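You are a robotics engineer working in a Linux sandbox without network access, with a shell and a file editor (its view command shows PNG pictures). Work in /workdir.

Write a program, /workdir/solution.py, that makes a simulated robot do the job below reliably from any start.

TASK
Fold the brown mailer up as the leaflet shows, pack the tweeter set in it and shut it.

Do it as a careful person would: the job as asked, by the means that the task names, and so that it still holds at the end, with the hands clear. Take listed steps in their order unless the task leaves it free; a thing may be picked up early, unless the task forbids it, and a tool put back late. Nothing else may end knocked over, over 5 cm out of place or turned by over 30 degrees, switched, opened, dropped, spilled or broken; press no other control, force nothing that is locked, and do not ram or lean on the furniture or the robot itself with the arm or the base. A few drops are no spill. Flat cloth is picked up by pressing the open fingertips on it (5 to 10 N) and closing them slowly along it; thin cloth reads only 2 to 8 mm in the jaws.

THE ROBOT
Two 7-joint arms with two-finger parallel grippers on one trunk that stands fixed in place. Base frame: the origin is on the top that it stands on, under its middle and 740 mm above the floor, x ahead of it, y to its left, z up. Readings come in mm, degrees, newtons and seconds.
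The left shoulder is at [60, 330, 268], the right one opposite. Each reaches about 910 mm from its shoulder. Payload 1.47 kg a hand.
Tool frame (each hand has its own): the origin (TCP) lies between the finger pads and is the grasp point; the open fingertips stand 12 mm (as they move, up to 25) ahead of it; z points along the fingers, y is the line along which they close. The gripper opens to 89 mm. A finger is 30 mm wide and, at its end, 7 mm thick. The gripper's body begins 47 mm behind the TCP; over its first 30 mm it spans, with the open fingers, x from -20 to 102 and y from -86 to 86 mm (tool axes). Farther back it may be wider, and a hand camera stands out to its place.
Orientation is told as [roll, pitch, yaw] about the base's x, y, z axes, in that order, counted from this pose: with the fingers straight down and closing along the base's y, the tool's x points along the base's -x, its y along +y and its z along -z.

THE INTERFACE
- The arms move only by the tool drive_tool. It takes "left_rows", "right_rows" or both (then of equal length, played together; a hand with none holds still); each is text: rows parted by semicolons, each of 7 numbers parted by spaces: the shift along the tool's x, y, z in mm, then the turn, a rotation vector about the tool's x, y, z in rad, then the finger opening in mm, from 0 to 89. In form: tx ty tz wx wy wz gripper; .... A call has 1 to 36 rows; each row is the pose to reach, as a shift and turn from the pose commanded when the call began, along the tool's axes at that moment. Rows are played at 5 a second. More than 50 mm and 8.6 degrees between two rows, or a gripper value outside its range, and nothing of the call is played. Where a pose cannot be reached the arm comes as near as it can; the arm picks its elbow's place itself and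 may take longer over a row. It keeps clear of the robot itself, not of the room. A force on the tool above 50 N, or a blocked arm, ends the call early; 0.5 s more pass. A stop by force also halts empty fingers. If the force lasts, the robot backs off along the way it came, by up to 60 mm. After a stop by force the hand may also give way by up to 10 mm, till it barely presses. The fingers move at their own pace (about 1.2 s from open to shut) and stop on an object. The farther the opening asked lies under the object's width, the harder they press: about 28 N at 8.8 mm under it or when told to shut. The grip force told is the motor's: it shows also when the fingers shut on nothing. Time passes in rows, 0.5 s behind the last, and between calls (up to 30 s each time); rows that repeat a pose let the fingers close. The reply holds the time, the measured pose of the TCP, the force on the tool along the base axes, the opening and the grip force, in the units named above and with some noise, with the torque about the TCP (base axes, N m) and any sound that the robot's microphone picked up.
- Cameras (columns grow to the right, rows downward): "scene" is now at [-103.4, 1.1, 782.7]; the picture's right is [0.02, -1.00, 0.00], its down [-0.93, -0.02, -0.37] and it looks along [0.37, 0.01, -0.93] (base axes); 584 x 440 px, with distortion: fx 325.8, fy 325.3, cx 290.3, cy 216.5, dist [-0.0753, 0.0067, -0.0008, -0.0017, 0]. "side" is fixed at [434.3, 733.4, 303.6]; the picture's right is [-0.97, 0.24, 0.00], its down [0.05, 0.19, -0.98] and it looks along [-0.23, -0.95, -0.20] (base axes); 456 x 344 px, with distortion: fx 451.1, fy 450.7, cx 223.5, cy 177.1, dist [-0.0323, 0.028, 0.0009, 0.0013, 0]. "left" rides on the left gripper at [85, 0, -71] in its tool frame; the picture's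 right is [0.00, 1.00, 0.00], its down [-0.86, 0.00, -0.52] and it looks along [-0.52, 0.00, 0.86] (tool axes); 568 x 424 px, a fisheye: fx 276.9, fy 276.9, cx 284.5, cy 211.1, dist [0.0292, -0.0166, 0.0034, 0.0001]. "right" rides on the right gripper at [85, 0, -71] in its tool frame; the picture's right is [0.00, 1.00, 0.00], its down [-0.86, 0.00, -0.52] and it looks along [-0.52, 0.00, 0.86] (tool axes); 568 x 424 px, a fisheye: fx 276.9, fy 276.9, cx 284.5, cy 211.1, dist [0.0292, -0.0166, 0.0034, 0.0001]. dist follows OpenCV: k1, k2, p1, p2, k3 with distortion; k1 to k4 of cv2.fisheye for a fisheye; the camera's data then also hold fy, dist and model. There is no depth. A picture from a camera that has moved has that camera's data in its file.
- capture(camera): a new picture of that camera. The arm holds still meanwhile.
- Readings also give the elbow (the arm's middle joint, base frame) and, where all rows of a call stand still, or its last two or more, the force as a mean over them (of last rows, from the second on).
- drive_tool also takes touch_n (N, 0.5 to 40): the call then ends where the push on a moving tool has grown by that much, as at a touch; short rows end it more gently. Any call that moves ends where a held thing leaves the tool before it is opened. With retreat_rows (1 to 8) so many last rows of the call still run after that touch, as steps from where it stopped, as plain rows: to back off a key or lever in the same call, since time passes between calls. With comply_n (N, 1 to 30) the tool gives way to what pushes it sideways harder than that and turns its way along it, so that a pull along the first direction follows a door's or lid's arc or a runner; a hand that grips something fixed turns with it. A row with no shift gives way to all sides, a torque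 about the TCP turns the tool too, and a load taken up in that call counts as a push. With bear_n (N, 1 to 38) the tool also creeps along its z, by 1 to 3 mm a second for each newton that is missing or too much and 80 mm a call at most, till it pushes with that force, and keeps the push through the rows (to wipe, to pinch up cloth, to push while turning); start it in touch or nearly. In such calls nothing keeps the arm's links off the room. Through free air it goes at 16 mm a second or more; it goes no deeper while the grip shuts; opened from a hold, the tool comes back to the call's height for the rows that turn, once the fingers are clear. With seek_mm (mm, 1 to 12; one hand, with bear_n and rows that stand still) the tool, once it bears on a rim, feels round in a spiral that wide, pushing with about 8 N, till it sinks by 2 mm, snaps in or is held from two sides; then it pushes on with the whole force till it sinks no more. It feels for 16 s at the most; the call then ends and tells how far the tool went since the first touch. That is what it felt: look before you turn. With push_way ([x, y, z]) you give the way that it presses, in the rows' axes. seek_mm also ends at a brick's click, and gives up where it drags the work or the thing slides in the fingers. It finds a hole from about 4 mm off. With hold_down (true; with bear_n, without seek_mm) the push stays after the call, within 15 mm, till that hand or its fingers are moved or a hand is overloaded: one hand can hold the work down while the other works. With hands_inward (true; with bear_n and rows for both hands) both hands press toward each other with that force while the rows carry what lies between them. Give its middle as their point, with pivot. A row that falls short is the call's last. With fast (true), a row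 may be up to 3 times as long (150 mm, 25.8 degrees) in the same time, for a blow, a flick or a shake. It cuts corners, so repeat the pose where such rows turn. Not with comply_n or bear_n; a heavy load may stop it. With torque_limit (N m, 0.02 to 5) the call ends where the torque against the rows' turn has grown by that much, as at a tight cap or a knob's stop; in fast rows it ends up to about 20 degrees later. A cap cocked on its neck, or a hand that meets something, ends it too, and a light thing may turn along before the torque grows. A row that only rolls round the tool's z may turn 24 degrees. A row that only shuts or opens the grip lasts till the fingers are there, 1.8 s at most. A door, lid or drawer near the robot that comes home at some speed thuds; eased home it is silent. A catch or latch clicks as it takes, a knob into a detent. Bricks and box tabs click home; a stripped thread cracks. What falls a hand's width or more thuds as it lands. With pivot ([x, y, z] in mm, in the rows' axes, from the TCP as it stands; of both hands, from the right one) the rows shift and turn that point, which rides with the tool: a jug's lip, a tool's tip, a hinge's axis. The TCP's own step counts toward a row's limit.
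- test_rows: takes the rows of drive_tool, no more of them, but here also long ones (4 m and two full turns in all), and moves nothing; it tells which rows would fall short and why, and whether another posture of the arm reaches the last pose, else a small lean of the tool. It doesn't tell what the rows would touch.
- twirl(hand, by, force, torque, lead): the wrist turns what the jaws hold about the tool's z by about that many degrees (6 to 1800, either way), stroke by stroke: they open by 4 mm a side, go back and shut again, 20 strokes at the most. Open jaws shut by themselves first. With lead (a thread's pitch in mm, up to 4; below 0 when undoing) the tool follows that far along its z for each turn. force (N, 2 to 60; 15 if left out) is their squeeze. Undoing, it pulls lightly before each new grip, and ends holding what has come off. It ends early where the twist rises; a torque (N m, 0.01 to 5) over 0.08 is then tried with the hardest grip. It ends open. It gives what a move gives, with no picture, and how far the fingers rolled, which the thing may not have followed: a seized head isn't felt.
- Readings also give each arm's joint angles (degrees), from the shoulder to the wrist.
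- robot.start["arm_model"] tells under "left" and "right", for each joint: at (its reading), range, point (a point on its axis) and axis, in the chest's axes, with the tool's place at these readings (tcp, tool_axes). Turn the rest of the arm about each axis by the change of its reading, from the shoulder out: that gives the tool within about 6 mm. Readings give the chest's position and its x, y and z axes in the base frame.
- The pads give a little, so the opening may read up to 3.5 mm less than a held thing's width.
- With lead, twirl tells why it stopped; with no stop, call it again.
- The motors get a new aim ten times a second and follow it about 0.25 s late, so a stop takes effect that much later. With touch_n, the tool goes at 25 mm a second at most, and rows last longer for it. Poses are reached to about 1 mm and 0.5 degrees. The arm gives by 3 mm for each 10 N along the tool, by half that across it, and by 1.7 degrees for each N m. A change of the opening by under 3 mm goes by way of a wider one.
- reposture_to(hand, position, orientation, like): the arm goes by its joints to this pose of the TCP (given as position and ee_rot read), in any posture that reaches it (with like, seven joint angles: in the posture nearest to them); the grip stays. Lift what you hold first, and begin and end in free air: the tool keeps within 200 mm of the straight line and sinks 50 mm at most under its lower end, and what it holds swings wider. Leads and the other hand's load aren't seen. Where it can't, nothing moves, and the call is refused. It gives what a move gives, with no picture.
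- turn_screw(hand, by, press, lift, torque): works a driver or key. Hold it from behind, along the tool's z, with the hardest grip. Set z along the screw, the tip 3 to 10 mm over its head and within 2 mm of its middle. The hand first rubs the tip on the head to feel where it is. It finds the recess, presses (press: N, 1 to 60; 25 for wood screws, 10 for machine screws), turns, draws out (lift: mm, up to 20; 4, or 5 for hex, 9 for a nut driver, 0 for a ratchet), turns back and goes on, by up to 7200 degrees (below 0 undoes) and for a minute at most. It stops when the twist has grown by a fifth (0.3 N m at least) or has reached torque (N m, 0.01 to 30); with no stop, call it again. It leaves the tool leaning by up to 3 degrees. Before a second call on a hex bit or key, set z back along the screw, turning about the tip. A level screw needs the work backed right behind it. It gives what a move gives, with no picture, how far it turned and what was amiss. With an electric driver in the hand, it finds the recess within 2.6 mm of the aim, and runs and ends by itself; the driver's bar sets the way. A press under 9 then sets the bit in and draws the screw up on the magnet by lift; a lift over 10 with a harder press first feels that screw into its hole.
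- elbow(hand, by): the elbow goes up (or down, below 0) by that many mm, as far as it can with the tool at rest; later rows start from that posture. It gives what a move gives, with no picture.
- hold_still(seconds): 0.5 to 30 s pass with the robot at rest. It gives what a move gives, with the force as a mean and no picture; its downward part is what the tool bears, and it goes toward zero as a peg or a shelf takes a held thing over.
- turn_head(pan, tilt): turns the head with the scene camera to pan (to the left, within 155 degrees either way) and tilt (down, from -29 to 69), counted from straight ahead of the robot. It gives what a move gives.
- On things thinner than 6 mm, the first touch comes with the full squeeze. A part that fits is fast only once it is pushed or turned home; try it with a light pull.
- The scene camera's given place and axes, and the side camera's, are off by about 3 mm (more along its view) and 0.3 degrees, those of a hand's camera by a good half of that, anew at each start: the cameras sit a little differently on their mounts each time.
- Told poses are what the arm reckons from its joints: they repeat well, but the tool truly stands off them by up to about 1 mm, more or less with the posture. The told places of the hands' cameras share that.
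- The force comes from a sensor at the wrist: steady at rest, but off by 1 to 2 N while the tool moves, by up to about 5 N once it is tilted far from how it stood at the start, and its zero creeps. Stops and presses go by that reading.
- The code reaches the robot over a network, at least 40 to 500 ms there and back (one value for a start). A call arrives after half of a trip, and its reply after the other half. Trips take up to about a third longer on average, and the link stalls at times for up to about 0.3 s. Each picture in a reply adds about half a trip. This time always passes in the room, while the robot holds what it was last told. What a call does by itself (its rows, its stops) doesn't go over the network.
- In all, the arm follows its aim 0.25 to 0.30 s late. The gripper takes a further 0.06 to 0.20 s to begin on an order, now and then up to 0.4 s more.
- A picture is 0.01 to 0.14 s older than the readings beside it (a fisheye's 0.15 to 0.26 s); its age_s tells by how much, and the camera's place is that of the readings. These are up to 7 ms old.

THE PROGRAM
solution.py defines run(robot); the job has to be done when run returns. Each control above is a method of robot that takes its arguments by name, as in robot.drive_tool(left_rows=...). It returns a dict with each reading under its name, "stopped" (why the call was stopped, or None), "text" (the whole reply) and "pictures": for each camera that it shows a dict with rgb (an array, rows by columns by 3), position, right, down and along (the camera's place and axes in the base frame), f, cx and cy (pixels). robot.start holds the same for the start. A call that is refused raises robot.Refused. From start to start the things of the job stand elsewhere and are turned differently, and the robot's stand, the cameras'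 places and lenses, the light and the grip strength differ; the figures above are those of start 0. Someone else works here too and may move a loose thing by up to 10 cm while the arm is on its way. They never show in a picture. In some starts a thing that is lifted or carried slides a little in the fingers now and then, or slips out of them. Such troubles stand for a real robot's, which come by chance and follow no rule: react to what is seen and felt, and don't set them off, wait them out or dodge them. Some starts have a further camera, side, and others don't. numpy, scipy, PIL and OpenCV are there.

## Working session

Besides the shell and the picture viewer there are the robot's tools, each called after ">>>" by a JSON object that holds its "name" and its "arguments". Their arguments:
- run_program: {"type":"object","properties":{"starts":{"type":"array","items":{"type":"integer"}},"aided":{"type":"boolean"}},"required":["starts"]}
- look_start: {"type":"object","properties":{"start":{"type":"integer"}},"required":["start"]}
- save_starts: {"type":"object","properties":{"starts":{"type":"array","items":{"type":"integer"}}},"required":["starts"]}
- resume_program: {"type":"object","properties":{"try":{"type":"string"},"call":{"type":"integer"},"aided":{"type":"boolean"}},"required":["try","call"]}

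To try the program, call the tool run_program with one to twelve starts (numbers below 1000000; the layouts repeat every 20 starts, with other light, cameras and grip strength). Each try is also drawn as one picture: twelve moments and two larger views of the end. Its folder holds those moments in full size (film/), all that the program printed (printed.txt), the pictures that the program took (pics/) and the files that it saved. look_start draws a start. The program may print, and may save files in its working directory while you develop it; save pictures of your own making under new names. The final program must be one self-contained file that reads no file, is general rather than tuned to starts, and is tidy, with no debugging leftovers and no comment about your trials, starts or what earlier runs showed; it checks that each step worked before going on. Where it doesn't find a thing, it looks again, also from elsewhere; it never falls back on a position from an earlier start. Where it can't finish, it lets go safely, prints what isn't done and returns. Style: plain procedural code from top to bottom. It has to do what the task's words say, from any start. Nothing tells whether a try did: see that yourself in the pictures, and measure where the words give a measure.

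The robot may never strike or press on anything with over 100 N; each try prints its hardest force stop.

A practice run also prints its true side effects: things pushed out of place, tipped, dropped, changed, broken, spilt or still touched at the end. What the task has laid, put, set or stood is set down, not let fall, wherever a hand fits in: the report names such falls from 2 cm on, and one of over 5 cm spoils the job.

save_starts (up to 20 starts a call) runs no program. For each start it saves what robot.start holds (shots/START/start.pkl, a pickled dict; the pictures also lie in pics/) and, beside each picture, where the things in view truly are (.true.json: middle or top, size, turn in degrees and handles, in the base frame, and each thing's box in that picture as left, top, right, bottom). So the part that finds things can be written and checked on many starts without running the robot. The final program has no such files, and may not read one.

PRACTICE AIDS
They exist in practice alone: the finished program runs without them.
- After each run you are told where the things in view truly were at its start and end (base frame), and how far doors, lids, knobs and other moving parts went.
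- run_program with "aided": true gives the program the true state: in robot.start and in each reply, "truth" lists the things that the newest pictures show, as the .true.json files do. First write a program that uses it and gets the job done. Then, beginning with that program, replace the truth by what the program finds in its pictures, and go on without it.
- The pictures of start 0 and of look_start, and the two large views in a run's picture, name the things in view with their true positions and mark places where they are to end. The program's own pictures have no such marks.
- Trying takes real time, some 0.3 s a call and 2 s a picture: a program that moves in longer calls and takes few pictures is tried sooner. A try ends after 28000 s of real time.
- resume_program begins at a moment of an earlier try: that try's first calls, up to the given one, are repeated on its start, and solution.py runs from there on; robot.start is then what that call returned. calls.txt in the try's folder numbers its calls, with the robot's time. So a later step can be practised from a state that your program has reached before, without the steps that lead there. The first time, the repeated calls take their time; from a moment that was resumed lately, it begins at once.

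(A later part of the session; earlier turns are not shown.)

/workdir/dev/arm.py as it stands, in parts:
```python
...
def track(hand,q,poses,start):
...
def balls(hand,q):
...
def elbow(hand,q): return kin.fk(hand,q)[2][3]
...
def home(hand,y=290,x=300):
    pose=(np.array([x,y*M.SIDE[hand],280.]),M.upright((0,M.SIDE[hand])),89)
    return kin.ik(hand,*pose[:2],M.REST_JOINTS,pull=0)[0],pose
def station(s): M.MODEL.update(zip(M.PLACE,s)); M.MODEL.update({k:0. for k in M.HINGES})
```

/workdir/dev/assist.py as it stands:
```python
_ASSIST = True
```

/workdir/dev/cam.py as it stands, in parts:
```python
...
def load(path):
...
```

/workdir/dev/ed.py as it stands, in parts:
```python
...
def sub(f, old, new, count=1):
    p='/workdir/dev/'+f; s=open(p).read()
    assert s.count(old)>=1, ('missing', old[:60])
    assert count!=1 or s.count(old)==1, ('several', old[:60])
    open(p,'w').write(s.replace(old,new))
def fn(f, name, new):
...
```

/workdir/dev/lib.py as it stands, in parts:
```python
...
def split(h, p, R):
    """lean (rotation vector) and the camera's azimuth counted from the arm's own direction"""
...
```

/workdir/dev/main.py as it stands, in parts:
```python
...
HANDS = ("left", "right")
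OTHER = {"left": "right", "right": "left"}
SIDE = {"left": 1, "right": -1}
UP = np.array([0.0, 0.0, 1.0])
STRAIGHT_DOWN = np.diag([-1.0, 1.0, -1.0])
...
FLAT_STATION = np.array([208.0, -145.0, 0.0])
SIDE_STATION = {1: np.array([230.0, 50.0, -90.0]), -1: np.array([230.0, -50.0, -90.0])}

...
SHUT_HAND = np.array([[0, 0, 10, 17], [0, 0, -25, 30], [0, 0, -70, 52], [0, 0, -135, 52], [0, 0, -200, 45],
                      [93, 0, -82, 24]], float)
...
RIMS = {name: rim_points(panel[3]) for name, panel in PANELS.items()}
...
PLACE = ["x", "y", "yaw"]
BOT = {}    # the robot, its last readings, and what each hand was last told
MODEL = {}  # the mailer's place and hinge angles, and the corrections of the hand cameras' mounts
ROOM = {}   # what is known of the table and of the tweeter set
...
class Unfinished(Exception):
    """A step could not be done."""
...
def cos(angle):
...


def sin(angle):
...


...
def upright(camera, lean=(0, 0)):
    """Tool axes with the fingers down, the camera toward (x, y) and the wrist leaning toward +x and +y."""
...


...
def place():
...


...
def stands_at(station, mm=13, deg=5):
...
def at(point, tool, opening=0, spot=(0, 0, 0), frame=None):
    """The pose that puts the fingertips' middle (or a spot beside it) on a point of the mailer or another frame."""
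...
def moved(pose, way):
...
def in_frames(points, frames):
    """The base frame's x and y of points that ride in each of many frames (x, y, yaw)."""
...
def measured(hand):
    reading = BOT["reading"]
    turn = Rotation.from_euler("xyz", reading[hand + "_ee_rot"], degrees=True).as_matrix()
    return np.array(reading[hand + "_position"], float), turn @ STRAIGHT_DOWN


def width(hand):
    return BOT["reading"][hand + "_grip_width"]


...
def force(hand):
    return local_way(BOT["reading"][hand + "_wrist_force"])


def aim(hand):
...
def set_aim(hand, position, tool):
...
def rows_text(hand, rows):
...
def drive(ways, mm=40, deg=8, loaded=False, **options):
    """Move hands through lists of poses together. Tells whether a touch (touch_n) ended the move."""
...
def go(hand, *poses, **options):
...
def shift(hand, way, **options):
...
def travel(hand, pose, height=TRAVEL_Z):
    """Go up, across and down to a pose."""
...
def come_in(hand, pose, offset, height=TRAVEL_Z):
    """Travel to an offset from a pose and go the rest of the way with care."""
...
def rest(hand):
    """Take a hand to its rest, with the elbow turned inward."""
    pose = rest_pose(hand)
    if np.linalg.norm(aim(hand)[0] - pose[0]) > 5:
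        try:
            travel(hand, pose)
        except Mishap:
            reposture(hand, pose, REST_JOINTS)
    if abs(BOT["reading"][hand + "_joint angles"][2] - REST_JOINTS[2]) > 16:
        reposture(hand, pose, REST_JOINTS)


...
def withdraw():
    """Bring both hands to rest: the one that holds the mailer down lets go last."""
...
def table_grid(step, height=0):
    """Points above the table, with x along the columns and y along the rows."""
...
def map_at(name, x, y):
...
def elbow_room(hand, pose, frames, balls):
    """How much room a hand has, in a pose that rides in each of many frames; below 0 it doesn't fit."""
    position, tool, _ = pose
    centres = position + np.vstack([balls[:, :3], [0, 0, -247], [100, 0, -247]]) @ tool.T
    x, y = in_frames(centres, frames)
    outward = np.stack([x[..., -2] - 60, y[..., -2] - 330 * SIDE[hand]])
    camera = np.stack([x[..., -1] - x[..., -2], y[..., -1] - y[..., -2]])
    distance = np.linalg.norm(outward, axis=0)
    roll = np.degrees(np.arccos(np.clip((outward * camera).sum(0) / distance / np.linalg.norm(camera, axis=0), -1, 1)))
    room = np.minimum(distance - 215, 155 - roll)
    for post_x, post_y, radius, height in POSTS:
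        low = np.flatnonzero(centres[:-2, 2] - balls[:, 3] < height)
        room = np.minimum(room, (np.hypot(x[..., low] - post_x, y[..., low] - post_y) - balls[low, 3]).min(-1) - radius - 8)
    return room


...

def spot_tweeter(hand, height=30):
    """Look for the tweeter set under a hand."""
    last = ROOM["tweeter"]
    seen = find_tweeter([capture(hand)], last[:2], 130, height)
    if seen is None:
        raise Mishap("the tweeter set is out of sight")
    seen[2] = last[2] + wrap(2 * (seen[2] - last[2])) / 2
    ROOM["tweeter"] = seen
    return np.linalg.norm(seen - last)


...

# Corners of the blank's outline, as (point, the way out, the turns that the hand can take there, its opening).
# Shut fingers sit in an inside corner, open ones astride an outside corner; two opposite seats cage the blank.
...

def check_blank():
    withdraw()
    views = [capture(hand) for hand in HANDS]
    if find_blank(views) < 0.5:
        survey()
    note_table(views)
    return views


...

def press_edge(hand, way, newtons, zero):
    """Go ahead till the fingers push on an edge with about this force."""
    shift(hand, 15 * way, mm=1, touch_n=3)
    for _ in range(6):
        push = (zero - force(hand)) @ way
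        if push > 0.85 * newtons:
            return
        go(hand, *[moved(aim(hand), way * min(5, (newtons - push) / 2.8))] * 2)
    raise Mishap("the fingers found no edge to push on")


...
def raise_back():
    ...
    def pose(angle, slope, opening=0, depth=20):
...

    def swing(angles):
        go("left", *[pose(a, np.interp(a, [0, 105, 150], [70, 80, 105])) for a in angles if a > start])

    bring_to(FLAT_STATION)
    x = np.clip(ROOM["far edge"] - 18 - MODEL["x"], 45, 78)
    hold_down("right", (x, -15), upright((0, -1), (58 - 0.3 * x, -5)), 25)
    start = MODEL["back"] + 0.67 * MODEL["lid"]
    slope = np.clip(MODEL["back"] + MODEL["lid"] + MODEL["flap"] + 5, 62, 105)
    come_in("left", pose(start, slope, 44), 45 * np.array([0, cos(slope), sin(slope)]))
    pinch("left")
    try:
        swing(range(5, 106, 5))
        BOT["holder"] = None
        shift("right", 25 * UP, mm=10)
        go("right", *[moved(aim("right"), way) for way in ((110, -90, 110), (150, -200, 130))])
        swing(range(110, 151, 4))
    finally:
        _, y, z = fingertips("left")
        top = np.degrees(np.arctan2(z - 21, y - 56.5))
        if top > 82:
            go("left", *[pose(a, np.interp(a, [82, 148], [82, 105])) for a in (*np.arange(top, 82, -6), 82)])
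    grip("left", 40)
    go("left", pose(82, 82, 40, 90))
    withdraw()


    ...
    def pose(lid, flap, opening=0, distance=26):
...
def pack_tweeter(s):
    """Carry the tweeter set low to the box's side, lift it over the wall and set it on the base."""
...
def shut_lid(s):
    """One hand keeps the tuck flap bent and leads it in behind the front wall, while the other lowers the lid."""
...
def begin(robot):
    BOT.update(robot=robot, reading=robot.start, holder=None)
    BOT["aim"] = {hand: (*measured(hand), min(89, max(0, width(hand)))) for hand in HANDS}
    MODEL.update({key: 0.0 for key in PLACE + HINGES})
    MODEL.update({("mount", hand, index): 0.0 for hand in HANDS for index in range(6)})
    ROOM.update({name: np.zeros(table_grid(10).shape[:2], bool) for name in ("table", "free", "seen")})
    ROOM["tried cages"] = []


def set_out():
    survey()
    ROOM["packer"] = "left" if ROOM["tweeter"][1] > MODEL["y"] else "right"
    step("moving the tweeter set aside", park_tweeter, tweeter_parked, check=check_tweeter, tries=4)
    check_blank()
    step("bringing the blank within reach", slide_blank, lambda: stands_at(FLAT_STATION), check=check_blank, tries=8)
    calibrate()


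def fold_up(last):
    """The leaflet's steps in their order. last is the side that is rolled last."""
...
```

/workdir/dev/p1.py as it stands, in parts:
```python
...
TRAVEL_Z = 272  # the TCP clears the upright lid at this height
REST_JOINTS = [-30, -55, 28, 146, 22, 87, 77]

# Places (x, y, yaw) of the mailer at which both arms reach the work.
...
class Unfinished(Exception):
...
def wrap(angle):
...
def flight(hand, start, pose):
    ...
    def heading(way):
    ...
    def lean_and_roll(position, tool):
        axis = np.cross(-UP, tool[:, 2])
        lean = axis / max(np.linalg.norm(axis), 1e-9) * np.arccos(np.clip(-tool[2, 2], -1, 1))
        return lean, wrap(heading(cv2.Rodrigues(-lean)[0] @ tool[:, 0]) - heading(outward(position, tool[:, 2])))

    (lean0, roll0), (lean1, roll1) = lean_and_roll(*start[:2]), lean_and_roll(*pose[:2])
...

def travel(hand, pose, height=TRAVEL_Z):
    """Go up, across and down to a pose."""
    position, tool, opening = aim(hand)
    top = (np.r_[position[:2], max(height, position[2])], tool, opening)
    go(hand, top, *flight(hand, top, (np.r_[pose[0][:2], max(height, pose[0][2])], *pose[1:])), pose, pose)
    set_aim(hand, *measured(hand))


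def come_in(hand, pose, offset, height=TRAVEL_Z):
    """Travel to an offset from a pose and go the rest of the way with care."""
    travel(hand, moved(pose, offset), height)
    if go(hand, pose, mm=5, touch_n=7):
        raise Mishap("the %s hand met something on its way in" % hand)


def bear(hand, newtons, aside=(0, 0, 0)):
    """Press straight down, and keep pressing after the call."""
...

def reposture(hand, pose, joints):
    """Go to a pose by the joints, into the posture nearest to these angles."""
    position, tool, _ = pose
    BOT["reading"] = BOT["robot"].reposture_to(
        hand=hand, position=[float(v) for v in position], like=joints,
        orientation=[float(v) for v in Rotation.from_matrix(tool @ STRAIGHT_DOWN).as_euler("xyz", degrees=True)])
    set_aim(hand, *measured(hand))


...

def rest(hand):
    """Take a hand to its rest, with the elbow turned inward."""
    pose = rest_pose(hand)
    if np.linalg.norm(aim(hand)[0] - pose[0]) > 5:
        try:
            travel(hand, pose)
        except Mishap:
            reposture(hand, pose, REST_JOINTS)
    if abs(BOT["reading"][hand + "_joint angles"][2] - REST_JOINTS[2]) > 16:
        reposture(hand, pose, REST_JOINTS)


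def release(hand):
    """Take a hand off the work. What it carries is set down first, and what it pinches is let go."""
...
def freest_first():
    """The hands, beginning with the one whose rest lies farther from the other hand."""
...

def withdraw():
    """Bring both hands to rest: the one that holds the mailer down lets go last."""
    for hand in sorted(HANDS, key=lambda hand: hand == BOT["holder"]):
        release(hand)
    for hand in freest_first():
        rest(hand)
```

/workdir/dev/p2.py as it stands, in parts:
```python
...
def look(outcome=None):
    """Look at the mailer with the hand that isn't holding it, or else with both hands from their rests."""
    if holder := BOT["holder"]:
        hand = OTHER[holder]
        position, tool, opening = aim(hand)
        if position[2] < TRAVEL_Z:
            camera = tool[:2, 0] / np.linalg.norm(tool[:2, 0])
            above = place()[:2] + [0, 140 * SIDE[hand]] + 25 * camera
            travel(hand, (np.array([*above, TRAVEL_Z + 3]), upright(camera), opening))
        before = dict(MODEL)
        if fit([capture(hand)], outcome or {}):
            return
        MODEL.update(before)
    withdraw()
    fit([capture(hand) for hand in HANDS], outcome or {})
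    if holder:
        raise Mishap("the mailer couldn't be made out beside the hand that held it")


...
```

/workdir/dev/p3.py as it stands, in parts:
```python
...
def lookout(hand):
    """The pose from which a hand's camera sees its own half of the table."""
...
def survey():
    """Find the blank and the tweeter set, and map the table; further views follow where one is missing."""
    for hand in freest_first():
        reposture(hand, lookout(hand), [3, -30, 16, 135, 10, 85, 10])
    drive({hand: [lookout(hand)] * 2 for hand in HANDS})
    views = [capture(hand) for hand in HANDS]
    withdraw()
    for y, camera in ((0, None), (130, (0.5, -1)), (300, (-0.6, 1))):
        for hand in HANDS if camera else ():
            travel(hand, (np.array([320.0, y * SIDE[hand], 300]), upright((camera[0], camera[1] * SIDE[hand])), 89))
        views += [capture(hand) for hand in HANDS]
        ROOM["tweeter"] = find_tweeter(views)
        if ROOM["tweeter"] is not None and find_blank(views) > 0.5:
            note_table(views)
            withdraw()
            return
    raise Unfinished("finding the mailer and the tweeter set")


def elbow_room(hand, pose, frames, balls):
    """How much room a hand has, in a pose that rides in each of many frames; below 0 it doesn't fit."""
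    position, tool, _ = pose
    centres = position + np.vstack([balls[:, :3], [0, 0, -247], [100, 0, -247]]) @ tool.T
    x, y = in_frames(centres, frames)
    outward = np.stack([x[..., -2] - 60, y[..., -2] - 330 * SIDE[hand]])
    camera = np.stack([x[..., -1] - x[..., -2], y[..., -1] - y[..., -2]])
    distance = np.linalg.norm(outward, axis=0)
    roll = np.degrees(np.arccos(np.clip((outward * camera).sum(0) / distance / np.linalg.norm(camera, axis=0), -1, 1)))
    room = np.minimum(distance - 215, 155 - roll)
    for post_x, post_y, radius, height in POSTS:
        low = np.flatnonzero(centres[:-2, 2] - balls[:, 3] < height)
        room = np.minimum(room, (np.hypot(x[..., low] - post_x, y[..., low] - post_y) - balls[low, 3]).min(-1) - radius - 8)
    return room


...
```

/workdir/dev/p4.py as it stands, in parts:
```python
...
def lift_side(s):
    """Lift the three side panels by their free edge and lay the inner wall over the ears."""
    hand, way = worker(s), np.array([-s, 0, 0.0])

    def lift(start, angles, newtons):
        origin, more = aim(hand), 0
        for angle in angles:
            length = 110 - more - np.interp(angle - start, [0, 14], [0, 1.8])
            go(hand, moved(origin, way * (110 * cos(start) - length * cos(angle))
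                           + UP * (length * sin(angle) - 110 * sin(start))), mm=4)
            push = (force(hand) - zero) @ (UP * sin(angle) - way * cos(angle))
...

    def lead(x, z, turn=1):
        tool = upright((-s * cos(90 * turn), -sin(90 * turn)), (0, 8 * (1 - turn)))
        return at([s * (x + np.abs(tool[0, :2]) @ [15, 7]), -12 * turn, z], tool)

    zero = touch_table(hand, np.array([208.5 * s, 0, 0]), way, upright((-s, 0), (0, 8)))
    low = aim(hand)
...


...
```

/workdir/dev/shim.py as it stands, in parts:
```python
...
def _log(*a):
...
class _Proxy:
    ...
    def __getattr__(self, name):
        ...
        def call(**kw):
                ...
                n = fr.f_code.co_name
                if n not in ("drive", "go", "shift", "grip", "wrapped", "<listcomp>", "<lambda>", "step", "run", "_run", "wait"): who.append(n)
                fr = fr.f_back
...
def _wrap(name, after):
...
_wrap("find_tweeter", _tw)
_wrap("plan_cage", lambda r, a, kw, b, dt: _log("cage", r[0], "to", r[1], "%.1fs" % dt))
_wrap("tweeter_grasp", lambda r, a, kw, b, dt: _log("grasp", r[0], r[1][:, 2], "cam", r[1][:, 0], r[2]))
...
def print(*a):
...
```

```bash
cd /workdir && cp dev/p3.py dev/old_p3_cage.py && python3 - <<'E'
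s=open('/workdir/dev/p3.py').read()
a=s.index("# Corners of the blank's outline"); b=s.index("def check_blank():")
new='''def drag_pose(hand, point, height=0):
    """The shut fingers leaning forward, with their lowest corner on a point (x + iy) of the table."""
    tool = upright((0.5, 0.87 * SIDE[hand]), (22, 0))
    return at([point.real, point.imag, height], tool, 0, [*-np.sign(tool[2, :2]) * [15, 7], 0], (0, 0, 0))


def drag_paths(points, frames):
    """The ways of fingers that set out from points (x + iy) and drag the blank through frames, and whether
    they stay on it. It follows them for about half of their way, as it slips under them and on the table alike."""
    def on_blank(point, frame):
        local = (point - complex(*frame[:2])) / np.exp(1j * np.radians(frame[2]))
        x, y = np.abs(local.real), local.imag
        return (x < 74) & (np.abs(y - 78) < 172) | (x < 132) & (np.abs(y) < 78) | (x < 190) & (np.abs(y) < 36)

    path, stays = [points], on_blank(points, frames[0])
    for a, b in zip(frames, frames[1:]):
        ridden = complex(*b[:2]) + (path[-1] - complex(*a[:2])) * np.exp(1j * np.radians(b[2] - a[2]))
        path.append(path[-1] + (ridden - path[-1]) / 0.55)
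        for share in (0.75, 1.2):
            stays &= on_blank(path[-1], frames[0] + (b - frames[0]) * share)
    return np.array(path), stays


def plan_drag():
    """The two fingers' ways for the drag that takes the blank nearest to its station without sweeping into things."""
    grid = table_grid(10)
    crowded = cv2.dilate(ROOM["taken"].astype(np.uint8), np.ones((15, 15))) > 0
    for hand in HANDS:
        ROOM[hand] = (elbow_room(hand, drag_pose(hand, 0j), grid, SHUT_HAND) > 15) & ~crowded \\
            & (grid[..., 0] > 60) & (grid[..., 0] < ROOM["far edge"] - 15)
    start, outline = place(), np.vstack([points[::3] for points, _ in RIMS.values()])
    ends = np.array([start + (FLAT_STATION - start) * [u, u, v] + [dx, dy, 0] for u in (1, 0.6, 0.3, 0)
                     for v in (1, 0.75, 0.5, 0.35, 0.2, 0) for dx in (0, 40, -40) for dy in (0, 50, -50)])
    frames = start + (ends - start)[:, None] * np.linspace(0, 1.15, 8)[:, None]
    x, y = in_frames(outline, frames)
    swept = (map_at("taken", x, y) | (np.hypot(x - ROOM["tweeter"][0], y - ROOM["tweeter"][1]) < 45)).sum(2)
    overhang = in_frames(np.array([[0, 55]]), ends)[0][:, 0] - max(ROOM["far edge"] - 70, FLAT_STATION[0] + 1)
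    cost = np.linalg.norm((ends - FLAT_STATION) * [1, 1, 3], axis=1) + 15 * (swept.max(1) - swept[:, 0]) + 5 * overhang.clip(0)
    points = (grid[::2, ::2, 0] + 1j * grid[::2, ::2, 1])[(ROOM["left"] | ROOM["right"])[::2, ::2]]
    for end in ends[np.argsort(cost)]:
        if np.linalg.norm((end - start) * [1, 1, 3]) < 10:
            continue
        paths, stays = drag_paths(points, np.linspace(start, end, 29))
        left, right = (paths[:, stays & map_at(hand, paths.real, paths.imag).all(0)] for hand in HANDS)
        apart = left[::7, :, None] - right[::7, None]
        room = np.minimum(apart.imag.min(0) - 85, np.abs(apart[0]) - 160)
        if room.size and room.max() > 0:
            a, b = np.unravel_index((np.minimum(room, 50) - np.abs(apart[0]) / 100).argmax(), room.shape)
            return {"left": left[:, a], "right": right[:, b]}
    raise Unfinished("reaching the blank with both hands")


def slide_blank():
    """Press on the flat blank with both hands and drag it toward its station."""
    paths, rows = plan_drag(), {}
    for hand in HANDS:
        travel(hand, drag_pose(hand, paths[hand][0], 14), 190)
        go(hand, drag_pose(hand, paths[hand][0], -2), mm=2, touch_n=2)
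    for hand in HANDS:
        position, tool, _ = aim(hand)
        ways = np.pad(paths[hand] - paths[hand][0], (5, 1), "edge")
        rows[hand + "_rows"] = rows_text(hand, [(position + [way.real, way.imag, 0], tool, 0) for way in ways])
    BOT["reading"] = BOT["robot"].drive_tool(**rows, bear_n=9)
    for hand in HANDS:
        set_aim(hand, *measured(hand))
    drive({hand: [moved(aim(hand), 25 * UP)] for hand in HANDS}, mm=8)
    check_blank()


'''
open('/workdir/dev/p3.py','w').write(s[:a]+new+s[b:])
import sys; sys.path.insert(0,'/workdir/dev')
from ed import *
sub('p9.py','''
    ROOM["tried cages"] = []''','')
sub('p9.py','check=check_blank, tries=8','check=check_blank, tries=12')
sub('p3.py','''(np.hypot(x[..., low] - post_x, y[..., low] - post_y) - balls[low, 3]).min(-1) - radius - 8)''','''gaps.min(-1, initial=99) - radius - 8)''')
sub('p3.py','''        low = np.flatnonzero(centres[:-2, 2] - balls[:, 3] < height)
''','''        low = np.flatnonzero(centres[:-2, 2] - balls[:, 3] < height)
        gaps = np.hypot(x[..., low] - post_x, y[..., low] - post_y) - balls[low, 3]
''')
sub('p3.py','initial=99','initial=999')
sub('shim.py','''_wrap("plan_cage", lambda r, a, kw, b, dt: _log("cage", r[0], "to", r[1], "%.1fs" % dt))''','''_wrap("plan_drag", lambda r, a, kw, b, dt: _log("drag", *[np.round(r[h][[0, -1]]) for h in HANDS], "to", _E[-1], "%.1fs" % dt))
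_E = []
_wrap("drag_paths", lambda r, a, kw, b, dt: _E.append(a[1][-1]))''')
E
cat > dev/t6.py <<'E'
import sys,pickle,json,time; sys.path.insert(0,'dev')
import main as m, numpy as np
np.set_printoptions(suppress=True,precision=0,linewidth=200)
EDGE={19:280,**{k:330 for k in (1,2,3,10,12,13)},15:600,16:600}
E=[]; dp=m.drag_paths
def w(p,f): E.append(f[-1]); return dp(p,f)
m.drag_paths=w
for s in range(20):
  for k in map(float,sys.argv[1:]):
    st=pickle.load(open('shots/%d/start.pkl'%s,'rb'))
    class R: start=st
    m.begin(R)
    TT={t['name']:t for t in json.load(open('shots/%d/pics/000_scene.true.json'%s))['things']}; T=TT['brown mailer']
    m.ROOM['tweeter']=np.array([240,345*np.sign(TT['tweeter set']['centre'][1]-T['centre'][1]) if 'tweeter set' in TT else 345,0])
    m.MODEL.update(x=T['centre'][0],y=T['centre'][1],yaw=T['yaw']); m.ROOM['taken']=np.zeros_like(m.ROOM['free']); m.ROOM['far edge']=EDGE.get(s,375)
    if s in(15,16):
        g=m.table_grid(10); m.ROOM['taken']=((g[...,0]>355)&(g[...,1]>-65))|(np.hypot(g[...,0]-435,g[...,1]+270)<55)
    o='%d %s'%(s,m.place()); t0=time.time()
    for i in range(12):
        if m.stands_at(m.FLAT_STATION): break
        try: c=m.plan_drag()
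        except m.Unfinished: o+=' FAIL'; break
        e=m.place()+(E[-1]-m.place())*k; o+=' %s'%e; m.MODEL.update(zip(m.PLACE,e))
    print(' '.join(o.split()),'%.1fs'%(time.time()-t0))
E
dev/mk dev/assist.py; python3 dev/t6.py 0.9
```

```text
0 [ 227. -166. 115.] [ 210. -147. 63.] [ 208. -145. 6.] [ 208. -145. 1.] 0.4s
1 [ 199. -104. 103.] [ 207. -141. 57.] [ 208. -145. 6.] [ 208. -145. 1.] 0.4s
2 [ 188. -150. 104.] [ 206. -146. 57.] [ 242. -146. 6.] [ 211. -145. 1.] 0.4s
3 [140. -47. 106.] [158. -28. 58.] [194. -73. 19.] [ 207. -138. 2.] 0.5s
4 [ 279. -168. 80.] [ 243. -168. 26.] [ 212. -147. 3.] 0.2s
5 [ 239. -241. 71.] [ 222. -189. 23.] [ 209. -149. 2.] 0.2s
6 [ 216. -187. 79.] [ 209. -149. 26.] [ 208. -145. 3.] 0.3s
7 [ 246. -151. 79.] [ 212. -146. 26.] [ 208. -145. 3.] 0.4s
8 [182. -96. 61.] [205. -95. 6.] [ 208. -140. 1.] 0.3s
9 [ 218. -128. 109.] [ 209. -143. 60.] [ 244. -145. 6.] [ 212. -145. 1.] 0.4s
10 [ 244. -150. 95.] [ 212. -146. 52.] [ 208. -145. 5.] [ 208. -145. 1.] 0.5s
11 [ 211. -103. 53.] [ 208. -141. 5.] [ 208. -145. 1.] 0.2s
12 [ 186. -151. 68.] [ 206. -146. 22.] [ 208. -145. 2.] 0.3s
13 [ 176. -135. 76.] [ 212. -135. 25.] [ 208. -144. 2.] 0.3s
14 [258. -87. 60.] [ 213. -139. 6.] [ 208. -144. 1.] 0.2s
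15 [ 35. 170. -91.] [ 71. 125. -75.] [109. -21. -24.] [ 198. -133. -2.] [ 203. -139. -0.] 0.7s
16 [ 87. 169. -88.] [ 84. 39. -48.] [ 196. -127. -5.] [ 202. -137. -0.] 0.2s
17 [239. -21. 84.] [231. -99. 27.] [ 210. -140. 3.] 0.2s
18 [ 239. -101. 127.] [ 211. -141. 70.] [ 208. -145. 23.] [ 208. -145. 2.] 1.0s
19 [147. -83. 100.] [199. -55. 55.] [ 202. -124. 18.] [ 207. -143. 2.] 1.0s
```

```bash
cd /workdir && python3 - <<'E'
import sys; sys.path.insert(0,'/workdir/dev')
from ed import *
sub('p4.py','np.interp(a, [0, 105, 150], [70, 80, 105])','np.interp(a, [100, 150], [85, 105])')
sub('p4.py','''    slope = np.clip(MODEL["back"] + MODEL["lid"] + MODEL["flap"] + 5, 62, 105)
    come_in("left", pose(start, slope, 44), 45 * np.array([0, cos(slope), sin(slope)]))
''','''    come_in("left", pose(start, 85, 72), (10, 5, 45))
''')
sub('p4.py','np.interp(a, [82, 148], [82, 105])','np.interp(a, [100, 150], [85, 105])')
sub('p4.py','pose(82, 82, 40, 90)','pose(82, 85, 40, 90)')
E
dev/mk dev/assist.py
cat > dev/dry.py <<'E'
import sys,re; sys.path.insert(0,'/workdir/dev')
import numpy as np, kin, arm
from scipy.spatial.transform import Rotation as Rot
src=open('/workdir/dev/main.py').read()
src=re.sub(r'raise Mishap\(','str(',src)
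G={}; exec(src,G); globals().update({k:v for k,v in G.items() if not k.startswith('__')})
np.set_printoptions(suppress=True,precision=0,linewidth=200)
Q={};P={};ST={}
def note(hand):
    q=Q[hand]; fr=sys._getframe(2); names=[]
    while fr: names.append(fr.f_code.co_name); fr=fr.f_back
    s=ST.setdefault(hand,dict(q4=(0,''),q6=(999,''),q7=(0,''),q3=(0,''),el=(999,''),gap=(999,''),err=(0,'')))
    who='<'.join([n for n in names if n not in('drive','go','shift','grip','drive_tool','<lambda>','<module>','step')][:2])
    def up(k,v,big):
        if (v>s[k][0])==big: s[k]=(v,who)
    up('q4',q[3],True); up('q7',abs(q[6]),True); up('q6',q[5],False); up('q3',abs(q[2]),True); up('el',arm.elbow(hand,q)[1]*-SIDE[hand]*-1*SIDE[hand]*SIDE[hand] if 0 else -abs(arm.elbow(hand,q)[1]),False)
    g=arm.gap(Q['left'],Q['right']).split(); 
    if float(g[0])<s['gap'][0]: s['gap']=(float(g[0]),g[1]+' '+who)
def reading():
    r=dict(stopped=None,text='heard: click',t=0)
    for h in HANDS:
        r[h+'_position']=P[h][0]; r[h+'_ee_rot']=Rot.from_matrix(P[h][1]@STRAIGHT_DOWN).as_euler('xyz',degrees=True); r[h+'_grip_width']=P[h][2]; r[h+'_wrist_force']=[0,0,0]; r[h+'_joint angles']=Q[h]
    return r
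class Robot:
    class Refused(Exception): pass
    def drive_tool(self,**kw):
        rows={h:[list(map(float,r.split())) for r in kw[h+'_rows'].split(';')] for h in HANDS if h+'_rows' in kw}
        base={h:aim(h) for h in rows}
        for i in range(len(next(iter(rows.values())))):
            for h in rows:
                r=rows[h][i]; p=(base[h][0]+base[h][1]@r[:3],base[h][1]@Rot.from_rotvec(r[3:6]).as_matrix(),r[6])
                Q[h],e=arm.track(h,Q[h],[p],P[h]); P[h]=p
            for h in rows: note(h)
        return reading()
    def hold_still(self,**kw): return reading()
    def reposture_to(self,hand,position,like,orientation):
        R=Rot.from_euler('xyz',orientation,degrees=True).as_matrix()@STRAIGHT_DOWN
        Q[hand]=kin.ik(hand,np.array(position),R,like,pull=0)[0]; P[hand]=(np.array(position),R,P[hand][2]); return reading()
for h in HANDS: Q[h],P[h]=arm.home(h)
rb=Robot(); rb.start=reading(); begin(rb)
def look(outcome=None):
    if BOT['holder']:
        hand=OTHER[BOT['holder']]; position,tool,opening=aim(hand)
        G['fit']=lambda v,o:True; G['capture']=lambda h:None; real_look()
    else: withdraw()
    MODEL.update(outcome or {})
real_look=G['look']; G['look']=look
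G['press_edge']=lambda hand,way,n,z: shift(hand,9*way)
G['spot_tweeter']=lambda *a:0
def step(what,action,done,outcome=None,**kw):
    ST.clear(); action(); look(outcome); o=what[:22]
    for h,s in ST.items():
        for k,bad in (('q4',s['q4'][0]>162),('q6',s['q6'][0]<10),('q7',s['q7'][0]>150),('q3',s['q3'][0]>75),('el',h=='right' and s['el'][0]<-460),('gap',s['gap'][0]<45)):
            if bad: o+=' | %s %s=%.0f %s'%(h[0].upper(),k,*s[k])
    print(o,flush=True)
G['step']=step
side=int(sys.argv[1]); off=np.array(list(map(float,sys.argv[2:5])) or [0,0,0])
G['FLAT_STATION']+=off
for s in (1,-1): G['SIDE_STATION'][s]+=off
MODEL.update(zip(PLACE,G['FLAT_STATION'])); ROOM['far edge']=375; ROOM['tweeter']=np.array([240,-345.*side,0])
fold_up(side); step('pack',lambda:pack_tweeter(side),None); step('shut',lambda:shut_lid(side),None)
E
(python3 dev/dry.py -1 > /tmp/a.txt 2>&1 &  python3 dev/dry.py 1 > /tmp/b.txt 2>&1; wait); cat /tmp/a.txt; echo; cat /tmp/b.txt
```

```text
folding the front wall | L q6=-14 release<withdraw | L q3=154 travel<rest | R q4=172 touch_table<fold_edge | R gap=38 hand-hand fold_edge<fold_front
raising the tuck flap | R q6=6 release<withdraw | L q3=86 fold_edge<raise_flap | L gap=28 hand-hand fold_edge<raise_flap
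raising the back wall | L q3=82 raise_back<fold_up | L gap=42 hand-base swing<raise_back
setting the back wall  | R q4=175 bring_to<press_back | L q4=176 release<withdraw | L q6=0 release<withdraw | L q7=157 release<withdraw
folding a back ear in | R q4=175 come_in<pinch_front | R q6=8 bear<hold_down | L q4=180 travel<come_in | L q6=-94 travel<look | L q7=174 fold_ear<fold_up | L q3=103 fold_ear<fold_up
folding a front ear in | R q4=174 come_in<pinch_front | R q6=5 bear<hold_down | L q4=165 fold_ear<fold_up | L q6=-94 travel<rest | L q7=174 travel<rest
folding a back ear in | R q4=177 fold_ear<fold_up | R q6=-29 fold_ear<fold_up | R q7=174 travel<come_in | R q3=104 come_in<fold_ear | R el=-525 travel<look | L q4=166 come_in<hold_down | L q3=99 bear<hold_down
folding a front ear in | R q4=170 fold_ear<fold_up | R el=-488 travel<come_in
rolling a side wall | R q4=172 touch_table<lift_side | R el=-518 right_walls<roll_side
rolling a side wall | L q4=172 touch_table<lift_side | L q3=100 release<withdraw | R q4=170 bring_to<hold_base | R q3=98 bear<hold_down | R el=-470 travel<rest
folding a wing in | R q4=170 bear<hold_front | R q3=99 release<withdraw | L q4=174 fold_wing<fold_up
folding a wing in | R q4=176 fold_wing<fold_up | R q3=80 release<withdraw | L q3=84 come_in<pinch_front
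folding the tuck flap | R q4=172 fold_tuck<fold_up | R q6=0 fold_tuck<fold_up | R q3=75 fold_tuck<fold_up | R gap=13 hand-cam fold_tuck<fold_up | L q3=84 release<withdraw | L gap=-22 hand-cam release<withdraw
pack | L q4=177 pack_tweeter
shut | R q4=180 shut_lid | R el=-594 shut_lid | R gap=5 hand-hand shut_lid | L gap=4 hand-hand shut_lid

folding the front wall | L q6=-14 release<withdraw | L q3=154 travel<rest | R q4=172 touch_table<fold_edge | R gap=38 hand-hand fold_edge<fold_front
raising the tuck flap | R q6=6 release<withdraw | L q3=86 fold_edge<raise_flap | L gap=28 hand-hand fold_edge<raise_flap
raising the back wall | L q3=82 raise_back<fold_up | L gap=42 hand-base swing<raise_back
setting the back wall  | R q4=169 bring_to<press_back | R q3=100 release<withdraw | L q3=95 press_back<fold_up
folding a back ear in | L q4=168 come_in<hold_down | L q3=98 bear<hold_down | R q4=175 fold_ear<fold_up | R q6=-29 fold_ear<fold_up | R q7=174 travel<come_in | R q3=105 come_in<fold_ear | R el=-516 travel<look
folding a front ear in | R q4=168 fold_ear<fold_up | R el=-479 travel<come_in
folding a back ear in | L q4=176 fold_ear<fold_up | L q6=-34 fold_ear<fold_up | L q7=174 travel<come_in | L q3=104 fold_ear<fold_up | R q4=170 release<withdraw | R q3=98 bear<hold_down | R el=-474 travel<rest
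folding a front ear in | L q4=167 fold_ear<fold_up
rolling a side wall | L q4=172 touch_table<lift_side
rolling a side wall | R q4=178 lift_side<roll_side | R q3=99 release<withdraw | R el=-555 right_walls<roll_side | L q3=99 bear<hold_down
folding a wing in | L q3=100 release<withdraw | R q4=176 fold_wing<fold_up | R el=-508 travel<rest
folding a wing in | L q4=176 fold_wing<fold_up | L q3=83 release<withdraw | R q3=82 come_in<pinch_front
folding the tuck flap | L q4=163 fold_tuck<fold_up | L q6=5 fold_tuck<fold_up | L q3=83 fold_tuck<fold_up | L gap=-22 cam-hand travel<rest | R q3=82 release<withdraw | R gap=-22 cam-hand release<withdraw
pack | R q4=177 pack_tweeter | R q3=83 bring_to<pack_tweeter | L q4=170 release<withdraw | L q3=82 come_in<pinch_front
shut | L q4=180 shut_lid | L gap=5 hand-hand shut_lid | R gap=4 hand-hand shut_lid
```

```bash
cd /workdir && python3 - <<'E'
import sys; sys.path.insert(0,'/workdir/dev')
from ed import *
sub('p1.py','''        return lean, wrap(heading(cv2.Rodrigues(-lean)[0] @ tool[:, 0]) - heading(outward(position, tool[:, 2])))
''','''        roll = heading(cv2.Rodrigues(-lean)[0] @ tool[:, 0]) - heading(outward(position, tool[:, 2]))
        return lean, MID_ROLL[hand] + wrap(roll - MID_ROLL[hand])
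''')
sub('p1.py','''REST_JOINTS =''','''MID_ROLL = {"left": 55, "right": -55}  # the middle of a wrist's range, as the camera's bearing from straight out
REST_JOINTS =''')
fn('p1.py','withdraw','''
def withdraw():
    """Bring both hands to rest: the one that holds the mailer down lets go last."""
    if BOT["holder"]:
        release(OTHER[BOT["holder"]])
        rest(OTHER[BOT["holder"]])
    for hand in HANDS:
        release(hand)
    for hand in freest_first():
        rest(hand)
''')
sub('p2.py','''        position, tool, opening = aim(hand)
        if position[2] < TRAVEL_Z:
            camera = tool[:2, 0] / np.linalg.norm(tool[:2, 0])
            above = place()[:2] + [0, 140 * SIDE[hand]] + 25 * camera
            travel(hand, (np.array([*above, TRAVEL_Z + 3]), upright(camera), opening))
''','''        rest(hand)
''')
sub('p2.py','''"""Look at the mailer with the hand that isn't holding it, or else with both hands from their rests."""''','''"""Look at the mailer from the hands' rests; a hand that holds it stays where it is."""''')
sub('p3.py','''    outward = np.stack([x[..., -2] - 60, y[..., -2] - 330 * SIDE[hand]])
    camera = np.stack([x[..., -1] - x[..., -2], y[..., -1] - y[..., -2]])
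    distance = np.linalg.norm(outward, axis=0)
    roll = np.degrees(np.arccos(np.clip((outward * camera).sum(0) / distance / np.linalg.norm(camera, axis=0), -1, 1)))
    room = np.minimum(distance - 215, 155 - roll)
''','''    wrist, camera = x[..., -2] + 1j * y[..., -2], x[..., -1] + 1j * y[..., -1]
    outward = wrist - complex(60, 330 * SIDE[hand])
    roll = wrap(np.angle((camera - wrist) / outward, deg=True) - MID_ROLL[hand])
    room = np.minimum(np.abs(outward) - 215, 150 - np.abs(roll))
''')
sub('p4.py','upright((-s * cos(90 * turn), -sin(90 * turn))','upright((s * cos(90 * turn), -sin(90 * turn))')
sub('p4.py','way, upright((-s, 0), (0, 8)))','way, upright((s, 0), (0, 8)))')
E
dev/mk dev/assist.py; (python3 dev/dry.py -1 > /tmp/a.txt 2>&1 &  python3 dev/dry.py 1 35 0 0 > /tmp/b.txt 2>&1; wait); cat /tmp/a.txt; echo; cat /tmp/b.txt
```

```text
folding the front wall | L q6=-14 release<withdraw | L q3=154 travel<rest | R q4=172 touch_table<fold_edge | R gap=38 hand-hand fold_edge<fold_front
raising the tuck flap | R q6=6 release<withdraw | L q3=86 fold_edge<raise_flap | L gap=28 hand-hand fold_edge<raise_flap
raising the back wall | L q3=82 raise_back<fold_up | L gap=42 hand-base swing<raise_back
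setting the back wall  | R q4=175 bring_to<press_back | L q4=170 release<withdraw | L q7=152 release<withdraw | L q3=109 release<withdraw
folding a back ear in | L q4=168 fold_ear<fold_up | L q7=174 fold_ear<fold_up | L q3=94 fold_ear<fold_up | R q4=169 come_in<hold_down | R q3=98 bear<hold_down
folding a front ear in | L q4=167 fold_ear<fold_up
folding a back ear in | R q4=170 pinch<pinch_front | R q7=174 fold_ear<fold_up | R q3=100 release<withdraw | L q4=168 come_in<hold_down | L q3=98 bear<hold_down
folding a front ear in | R q4=167 fold_ear<fold_up | R el=-462 travel<come_in
rolling a side wall | R q4=166 come_in<touch_table | R q7=174 travel<rest | R q3=87 roll_side<fold_up | R el=-607 travel<rest | R gap=13 fore-elbow travel<rest
rolling a side wall | L q4=169 release<withdraw | L q7=174 travel<rest | L q3=99 release<withdraw | L gap=13 elbow-fore travel<rest | R q4=170 release<withdraw | R q3=98 bear<hold_down
folding a wing in | R q4=170 bear<hold_front | R q3=99 release<withdraw | L q4=174 fold_wing<fold_up
folding a wing in | R q4=176 fold_wing<fold_up | R q3=78 release<withdraw | L q3=86 pinch<pinch_front
folding the tuck flap | R q4=171 fold_tuck<fold_up | R q6=1 fold_tuck<fold_up | R gap=13 hand-cam fold_tuck<fold_up | L q3=85 release<withdraw
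pack | L q4=177 pack_tweeter
shut | R q4=179 shut_lid | R q7=174 travel<shut_lid | R q3=85 shut_lid | R gap=5 hand-hand shut_lid | L gap=4 hand-hand shut_lid

folding the front wall | L q6=-10 release<withdraw | L q3=154 travel<rest | R q4=167 touch_table<fold_edge | R gap=38 hand-hand fold_edge<fold_front
raising the tuck flap | R q6=9 release<withdraw | L q3=90 fold_edge<raise_flap | L gap=28 hand-hand fold_edge<raise_flap
raising the back wall
setting the back wall  | R q4=165 bring_to<press_back | R q3=102 release<withdraw | L q3=108 press_back<fold_up
folding a back ear in | L q4=164 come_in<hold_down | L q3=103 bear<hold_down | R q4=169 fold_ear<fold_up | R q7=174 fold_ear<fold_up | R q3=174 fold_ear<fold_up | R el=-487 travel<rest
folding a front ear in | R q4=164 fold_ear<fold_up | R q7=174 travel<rest | R el=-599 travel<rest
folding a back ear in | L q4=165 release<withdraw | L q7=174 fold_ear<fold_up | L q3=105 release<withdraw | R q4=166 release<withdraw | R q3=100 bear<hold_down
folding a front ear in | L q4=164 fold_ear<fold_up | L q7=174 travel<rest
rolling a side wall | L q4=162 lift_side<roll_side | L q7=174 travel<rest | L q3=87 roll_side<fold_up | L gap=1 elbow-fore travel<rest
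rolling a side wall | R q4=166 pinch<pinch_front | R q7=174 travel<rest | R q3=101 release<withdraw | R el=-605 travel<rest | R gap=-6 elbow-elbow travel<rest | L q4=164 come_in<hold_down | L q3=99 bear<hold_down
folding a wing in | L q4=166 bear<hold_front | L q3=101 release<withdraw | R q4=167 fold_wing<fold_up
folding a wing in | L q4=169 fold_wing<fold_up | L q3=78 release<withdraw | R q3=87 pinch<pinch_front
folding the tuck flap | L q4=166 fold_tuck<fold_up | L q6=-8 fold_tuck<fold_up | L gap=13 cam-hand fold_tuck<fold_up | R q3=87 release<withdraw
pack | R q4=177 pack_tweeter
shut | L q4=176 shut_lid | L q7=174 travel<shut_lid | L q3=84 shut_lid | L gap=5 hand-hand shut_lid | R gap=4 hand-hand shut_lid
```

```bash
cd /workdir && python3 - <<'E'
import sys; sys.path.insert(0,'/workdir/dev')
from ed import *
sub('p1.py','''MID_ROLL = {"left": 55, "right": -55}  # the middle of a wrist's range, as the camera's bearing from straight out
''','')
sub('p1.py','''REST_JOINTS = [-30, -55, 28, 146, 22, 87, 77]
''','''REST_ROLL = 100
''')
fn('p1.py','flight','''
def outward(hand, position, fingers):
    """The way from an arm's base to its wrist, as x + iy."""
    return complex(*(position - 247 * fingers)[:2]) - complex(60, 330 * SIDE[hand])


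def lean_and_roll(hand, pose):
    """A pose's lean as a rotation vector, and how far its camera is turned outward from the arm's own direction."""
    position, tool, _ = pose
    axis = np.cross(-UP, tool[:, 2])
    lean = axis / max(np.linalg.norm(axis), 1e-9) * np.arccos(np.clip(-tool[2, 2], -1, 1))
    camera = complex(*(cv2.Rodrigues(-lean)[0] @ tool[:, 0])[:2])
    return lean, SIDE[hand] * np.angle(camera / outward(hand, position, tool[:, 2]), deg=True)


def rolled(hand, out, roll):
    camera = out * np.exp(1j * np.radians(SIDE[hand] * roll))
    return upright((camera.real, camera.imag))


def flight(hand, start, pose):
    """Poses from a start to a pose that keep the wrist and the camera off the arm's own base."""
    (lean0, roll0), (lean1, roll1) = lean_and_roll(hand, start), lean_and_roll(hand, pose)
    count = int(max(abs(roll1 - roll0) / 31, np.linalg.norm(pose[0] - start[0]) / 78)) + 1
    poses = []
    for u in np.arange(1, count) / count:
        position = start[0] + (pose[0] - start[0]) * u
        lean = cv2.Rodrigues(lean0 + (lean1 - lean0) * u)[0]
        out = outward(hand, position, -lean[:, 2])
        position[:2] += np.array([out.real, out.imag]) * max(0, 225 / abs(out) - 1)
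        poses.append((position, lean @ rolled(hand, out, roll0 + (roll1 - roll0) * u), pose[2]))
    return poses + [pose]


def rest_pose(hand, roll=REST_ROLL, opening=89):
    """A hand's place beside the work, from where its camera sees it."""
    position = np.array([300.0, 290 * SIDE[hand], 280])
    return position, rolled(hand, outward(hand, position, -UP), roll), opening


def reposture(hand, pose):
    """Go to a high pose by the joints, into a posture with the elbow turned a little inward."""
    position, tool, _ = pose
    roll = lean_and_roll(hand, pose)[1]
    elbow = max(8, 14 + 0.13 * roll)
    BOT["reading"] = BOT["robot"].reposture_to(
        hand=hand, position=[float(v) for v in position],
        orientation=[float(v) for v in Rotation.from_matrix(tool @ STRAIGHT_DOWN).as_euler("xyz", degrees=True)],
        like=[float(v) for v in (-9 - 0.8 * elbow, -52, elbow, 146, 0.8 * elbow, 87, roll - 0.9 * elbow)])
    set_aim(hand, *measured(hand))
''')
s=open('/workdir/dev/p1.py').read()
a=s.index('def reposture(hand, pose, joints)'); b=s.index('def rest(hand):')
s=s[:a]+s[b:]; open('/workdir/dev/p1.py','w').write(s)
fn('p1.py','travel','''
def travel(hand, pose, height=TRAVEL_Z):
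    """Go up, across and down to a pose. A long roll would swing the elbow, so it is done by the joints, at the rest."""
    def fly(goal):
        position, tool, opening = aim(hand)
        top = (np.r_[position[:2], max(height, position[2])], tool, opening)
        go(hand, top, *flight(hand, top, (np.r_[goal[0][:2], max(height, goal[0][2])], *goal[1:])), goal, goal)
        set_aim(hand, *measured(hand))

    now, then = lean_and_roll(hand, aim(hand))[1], lean_and_roll(hand, pose)[1]
    if abs(then - now) > 125:
        if not resting(hand):
            fly(rest_pose(hand, np.clip(now, -140, 140), aim(hand)[2]))
        reposture(hand, rest_pose(hand, np.clip(then, -140, 140)))
    fly(pose)
''')
sub('p1.py','def travel(hand','''def resting(hand):
    return np.linalg.norm(aim(hand)[0] - rest_pose(hand)[0]) < 5


def travel(hand''')
fn('p1.py','rest','''
def rest(hand):
    """Take a hand to its rest, and set its elbow right."""
    with contextlib.suppress(Mishap):
        if not resting(hand):
            travel(hand, rest_pose(hand))
    astray = abs(BOT["reading"][hand + "_joint angles"][2] - 27) + abs(lean_and_roll(hand, aim(hand))[1] - REST_ROLL)
    if astray > 16 or not resting(hand):
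        reposture(hand, rest_pose(hand))
''')
sub('p3.py','reposture(hand, lookout(hand), [3, -30, 16, 135, 10, 85, 10])','reposture(hand, lookout(hand))')
sub('p3.py','''    outward = wrist - complex(60, 330 * SIDE[hand])
    roll = wrap(np.angle((camera - wrist) / outward, deg=True) - MID_ROLL[hand])
    room = np.minimum(np.abs(outward) - 215, 150 - np.abs(roll))
''','''    out = wrist - complex(60, 330 * SIDE[hand])
    room = np.minimum(np.abs(out) - 215, 160 - np.abs(np.angle((camera - wrist) / out, deg=True)))
''')
sub('p4.py','upright((s * cos(90 * turn), -sin(90 * turn))','upright((-s * cos(90 * turn), -sin(90 * turn))')
sub('p4.py','way, upright((s, 0), (0, 8)))','way, upright((-s, 0), (0, 8)))')
sub('arm.py','M.REST_JOINTS','[-30,-55,28,146,22,87,77]')
E
dev/mk dev/assist.py; (python3 dev/dry.py -1 > /tmp/a.txt 2>&1 &  python3 dev/dry.py 1 35 0 0 > /tmp/b.txt 2>&1; wait); cat /tmp/a.txt; echo; cat /tmp/b.txt
```

```text
folding the front wall | L q6=-14 release<withdraw | L q3=154 fly<travel | R q4=172 touch_table<fold_edge | R gap=38 hand-hand fold_edge<fold_front
raising the tuck flap | R q6=6 release<withdraw | L q3=86 fold_edge<raise_flap | L gap=28 hand-hand fold_edge<raise_flap
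raising the back wall | L q3=82 raise_back<fold_up | L gap=42 hand-base swing<raise_back
setting the back wall  | R q4=175 bring_to<press_back | R q3=80 press_back<fold_up | L q4=178 release<withdraw | L q6=-11 release<withdraw | L q7=174 fly<travel | L q3=145 fly<travel
folding a back ear in | R q4=175 come_in<pinch_front | R q6=6 bear<hold_down | L q4=180 fold_ear<fold_up | L q6=-94 fly<travel | L q7=174 fly<travel | L q3=103 fold_ear<fold_up
folding a front ear in | R q4=174 pinch<pinch_front | R q6=2 bear<hold_down | R q3=87 bear<hold_down | L q4=163 fold_ear<fold_up | L q3=76 come_in<fold_ear
folding a back ear in | R q4=176 fold_ear<fold_up | R q6=-34 fold_ear<fold_up | R q7=174 fly<travel | R q3=104 fold_ear<fold_up | R el=-506 fly<travel | L q4=168 come_in<hold_down | L q3=98 bear<hold_down
folding a front ear in | R q4=165 fold_ear<fold_up | R q7=151 fold_ear<fold_up
rolling a side wall | R q4=171 touch_table<lift_side | R q7=161 right_walls<roll_side
rolling a side wall | L q4=171 touch_table<lift_side | L q7=161 right_walls<roll_side | L q3=99 release<withdraw | R q4=170 release<withdraw | R q3=98 bear<hold_down
folding a wing in | R q4=170 bear<hold_front | R q3=99 release<withdraw | L q4=174 fold_wing<fold_up
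folding a wing in | R q4=176 fold_wing<fold_up | R q3=78 release<withdraw | L q3=86 bear<hold_front
folding the tuck flap | R q4=173 fold_tuck<fold_up | R q6=0 fold_tuck<fold_up | R q3=85 fold_tuck<fold_up | R gap=13 hand-cam fold_tuck<fold_up | L q3=85 release<withdraw
pack | L q4=177 pack_tweeter
shut | R q4=180 shut_lid | R q7=157 shut_lid | R el=-527 shut_lid | R gap=5 hand-hand shut_lid | L gap=4 hand-hand shut_lid

folding the front wall | L q6=-10 release<withdraw | L q3=154 fly<travel | R q4=167 touch_table<fold_edge | R gap=38 hand-hand fold_edge<fold_front
raising the tuck flap | R q6=9 release<withdraw | L q3=90 fold_edge<raise_flap | L gap=28 hand-hand fold_edge<raise_flap
raising the back wall
setting the back wall  | R q4=165 bring_to<press_back | R q3=102 release<withdraw | L q3=108 press_back<fold_up
folding a back ear in | L q4=164 come_in<hold_down | L q3=103 bear<hold_down | R q4=171 fold_ear<fold_up | R q6=-28 fold_ear<fold_up | R q7=174 fly<travel | R q3=108 come_in<fold_ear | R el=-505 fly<travel
folding a front ear in | R q4=162 fold_ear<fold_up | R q7=151 fly<travel
folding a back ear in | L q4=171 fold_ear<fold_up | L q6=-28 fold_ear<fold_up | L q7=174 fly<travel | L q3=108 come_in<fold_ear | R q4=166 release<withdraw | R q3=100 bear<hold_down
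folding a front ear in | L q4=162 fold_ear<fold_up | L q7=151 fly<travel
rolling a side wall | L q4=166 touch_table<lift_side | L q7=164 lift_side<roll_side | L gap=43 hand-fore fly<travel
rolling a side wall | R q4=166 come_in<pinch_front | R q7=164 lift_side<roll_side | R q3=101 release<withdraw | R gap=43 fore-hand fly<travel | L q4=164 come_in<hold_down | L q3=99 bear<hold_down
folding a wing in | L q4=166 come_in<pinch_front | L q3=101 release<withdraw | R q4=167 fold_wing<fold_up
folding a wing in | L q4=169 fold_wing<fold_up | L q3=78 release<withdraw | R q3=87 bear<hold_front
folding the tuck flap | L q4=170 fold_tuck<fold_up | L q6=-8 fold_tuck<fold_up | L q3=85 fold_tuck<fold_up | L gap=13 cam-hand fold_tuck<fold_up | R q3=87 release<withdraw
pack | R q4=177 pack_tweeter
shut | L q4=180 shut_lid | L q7=157 shut_lid | L gap=5 hand-hand shut_lid | R gap=4 hand-hand shut_lid
```

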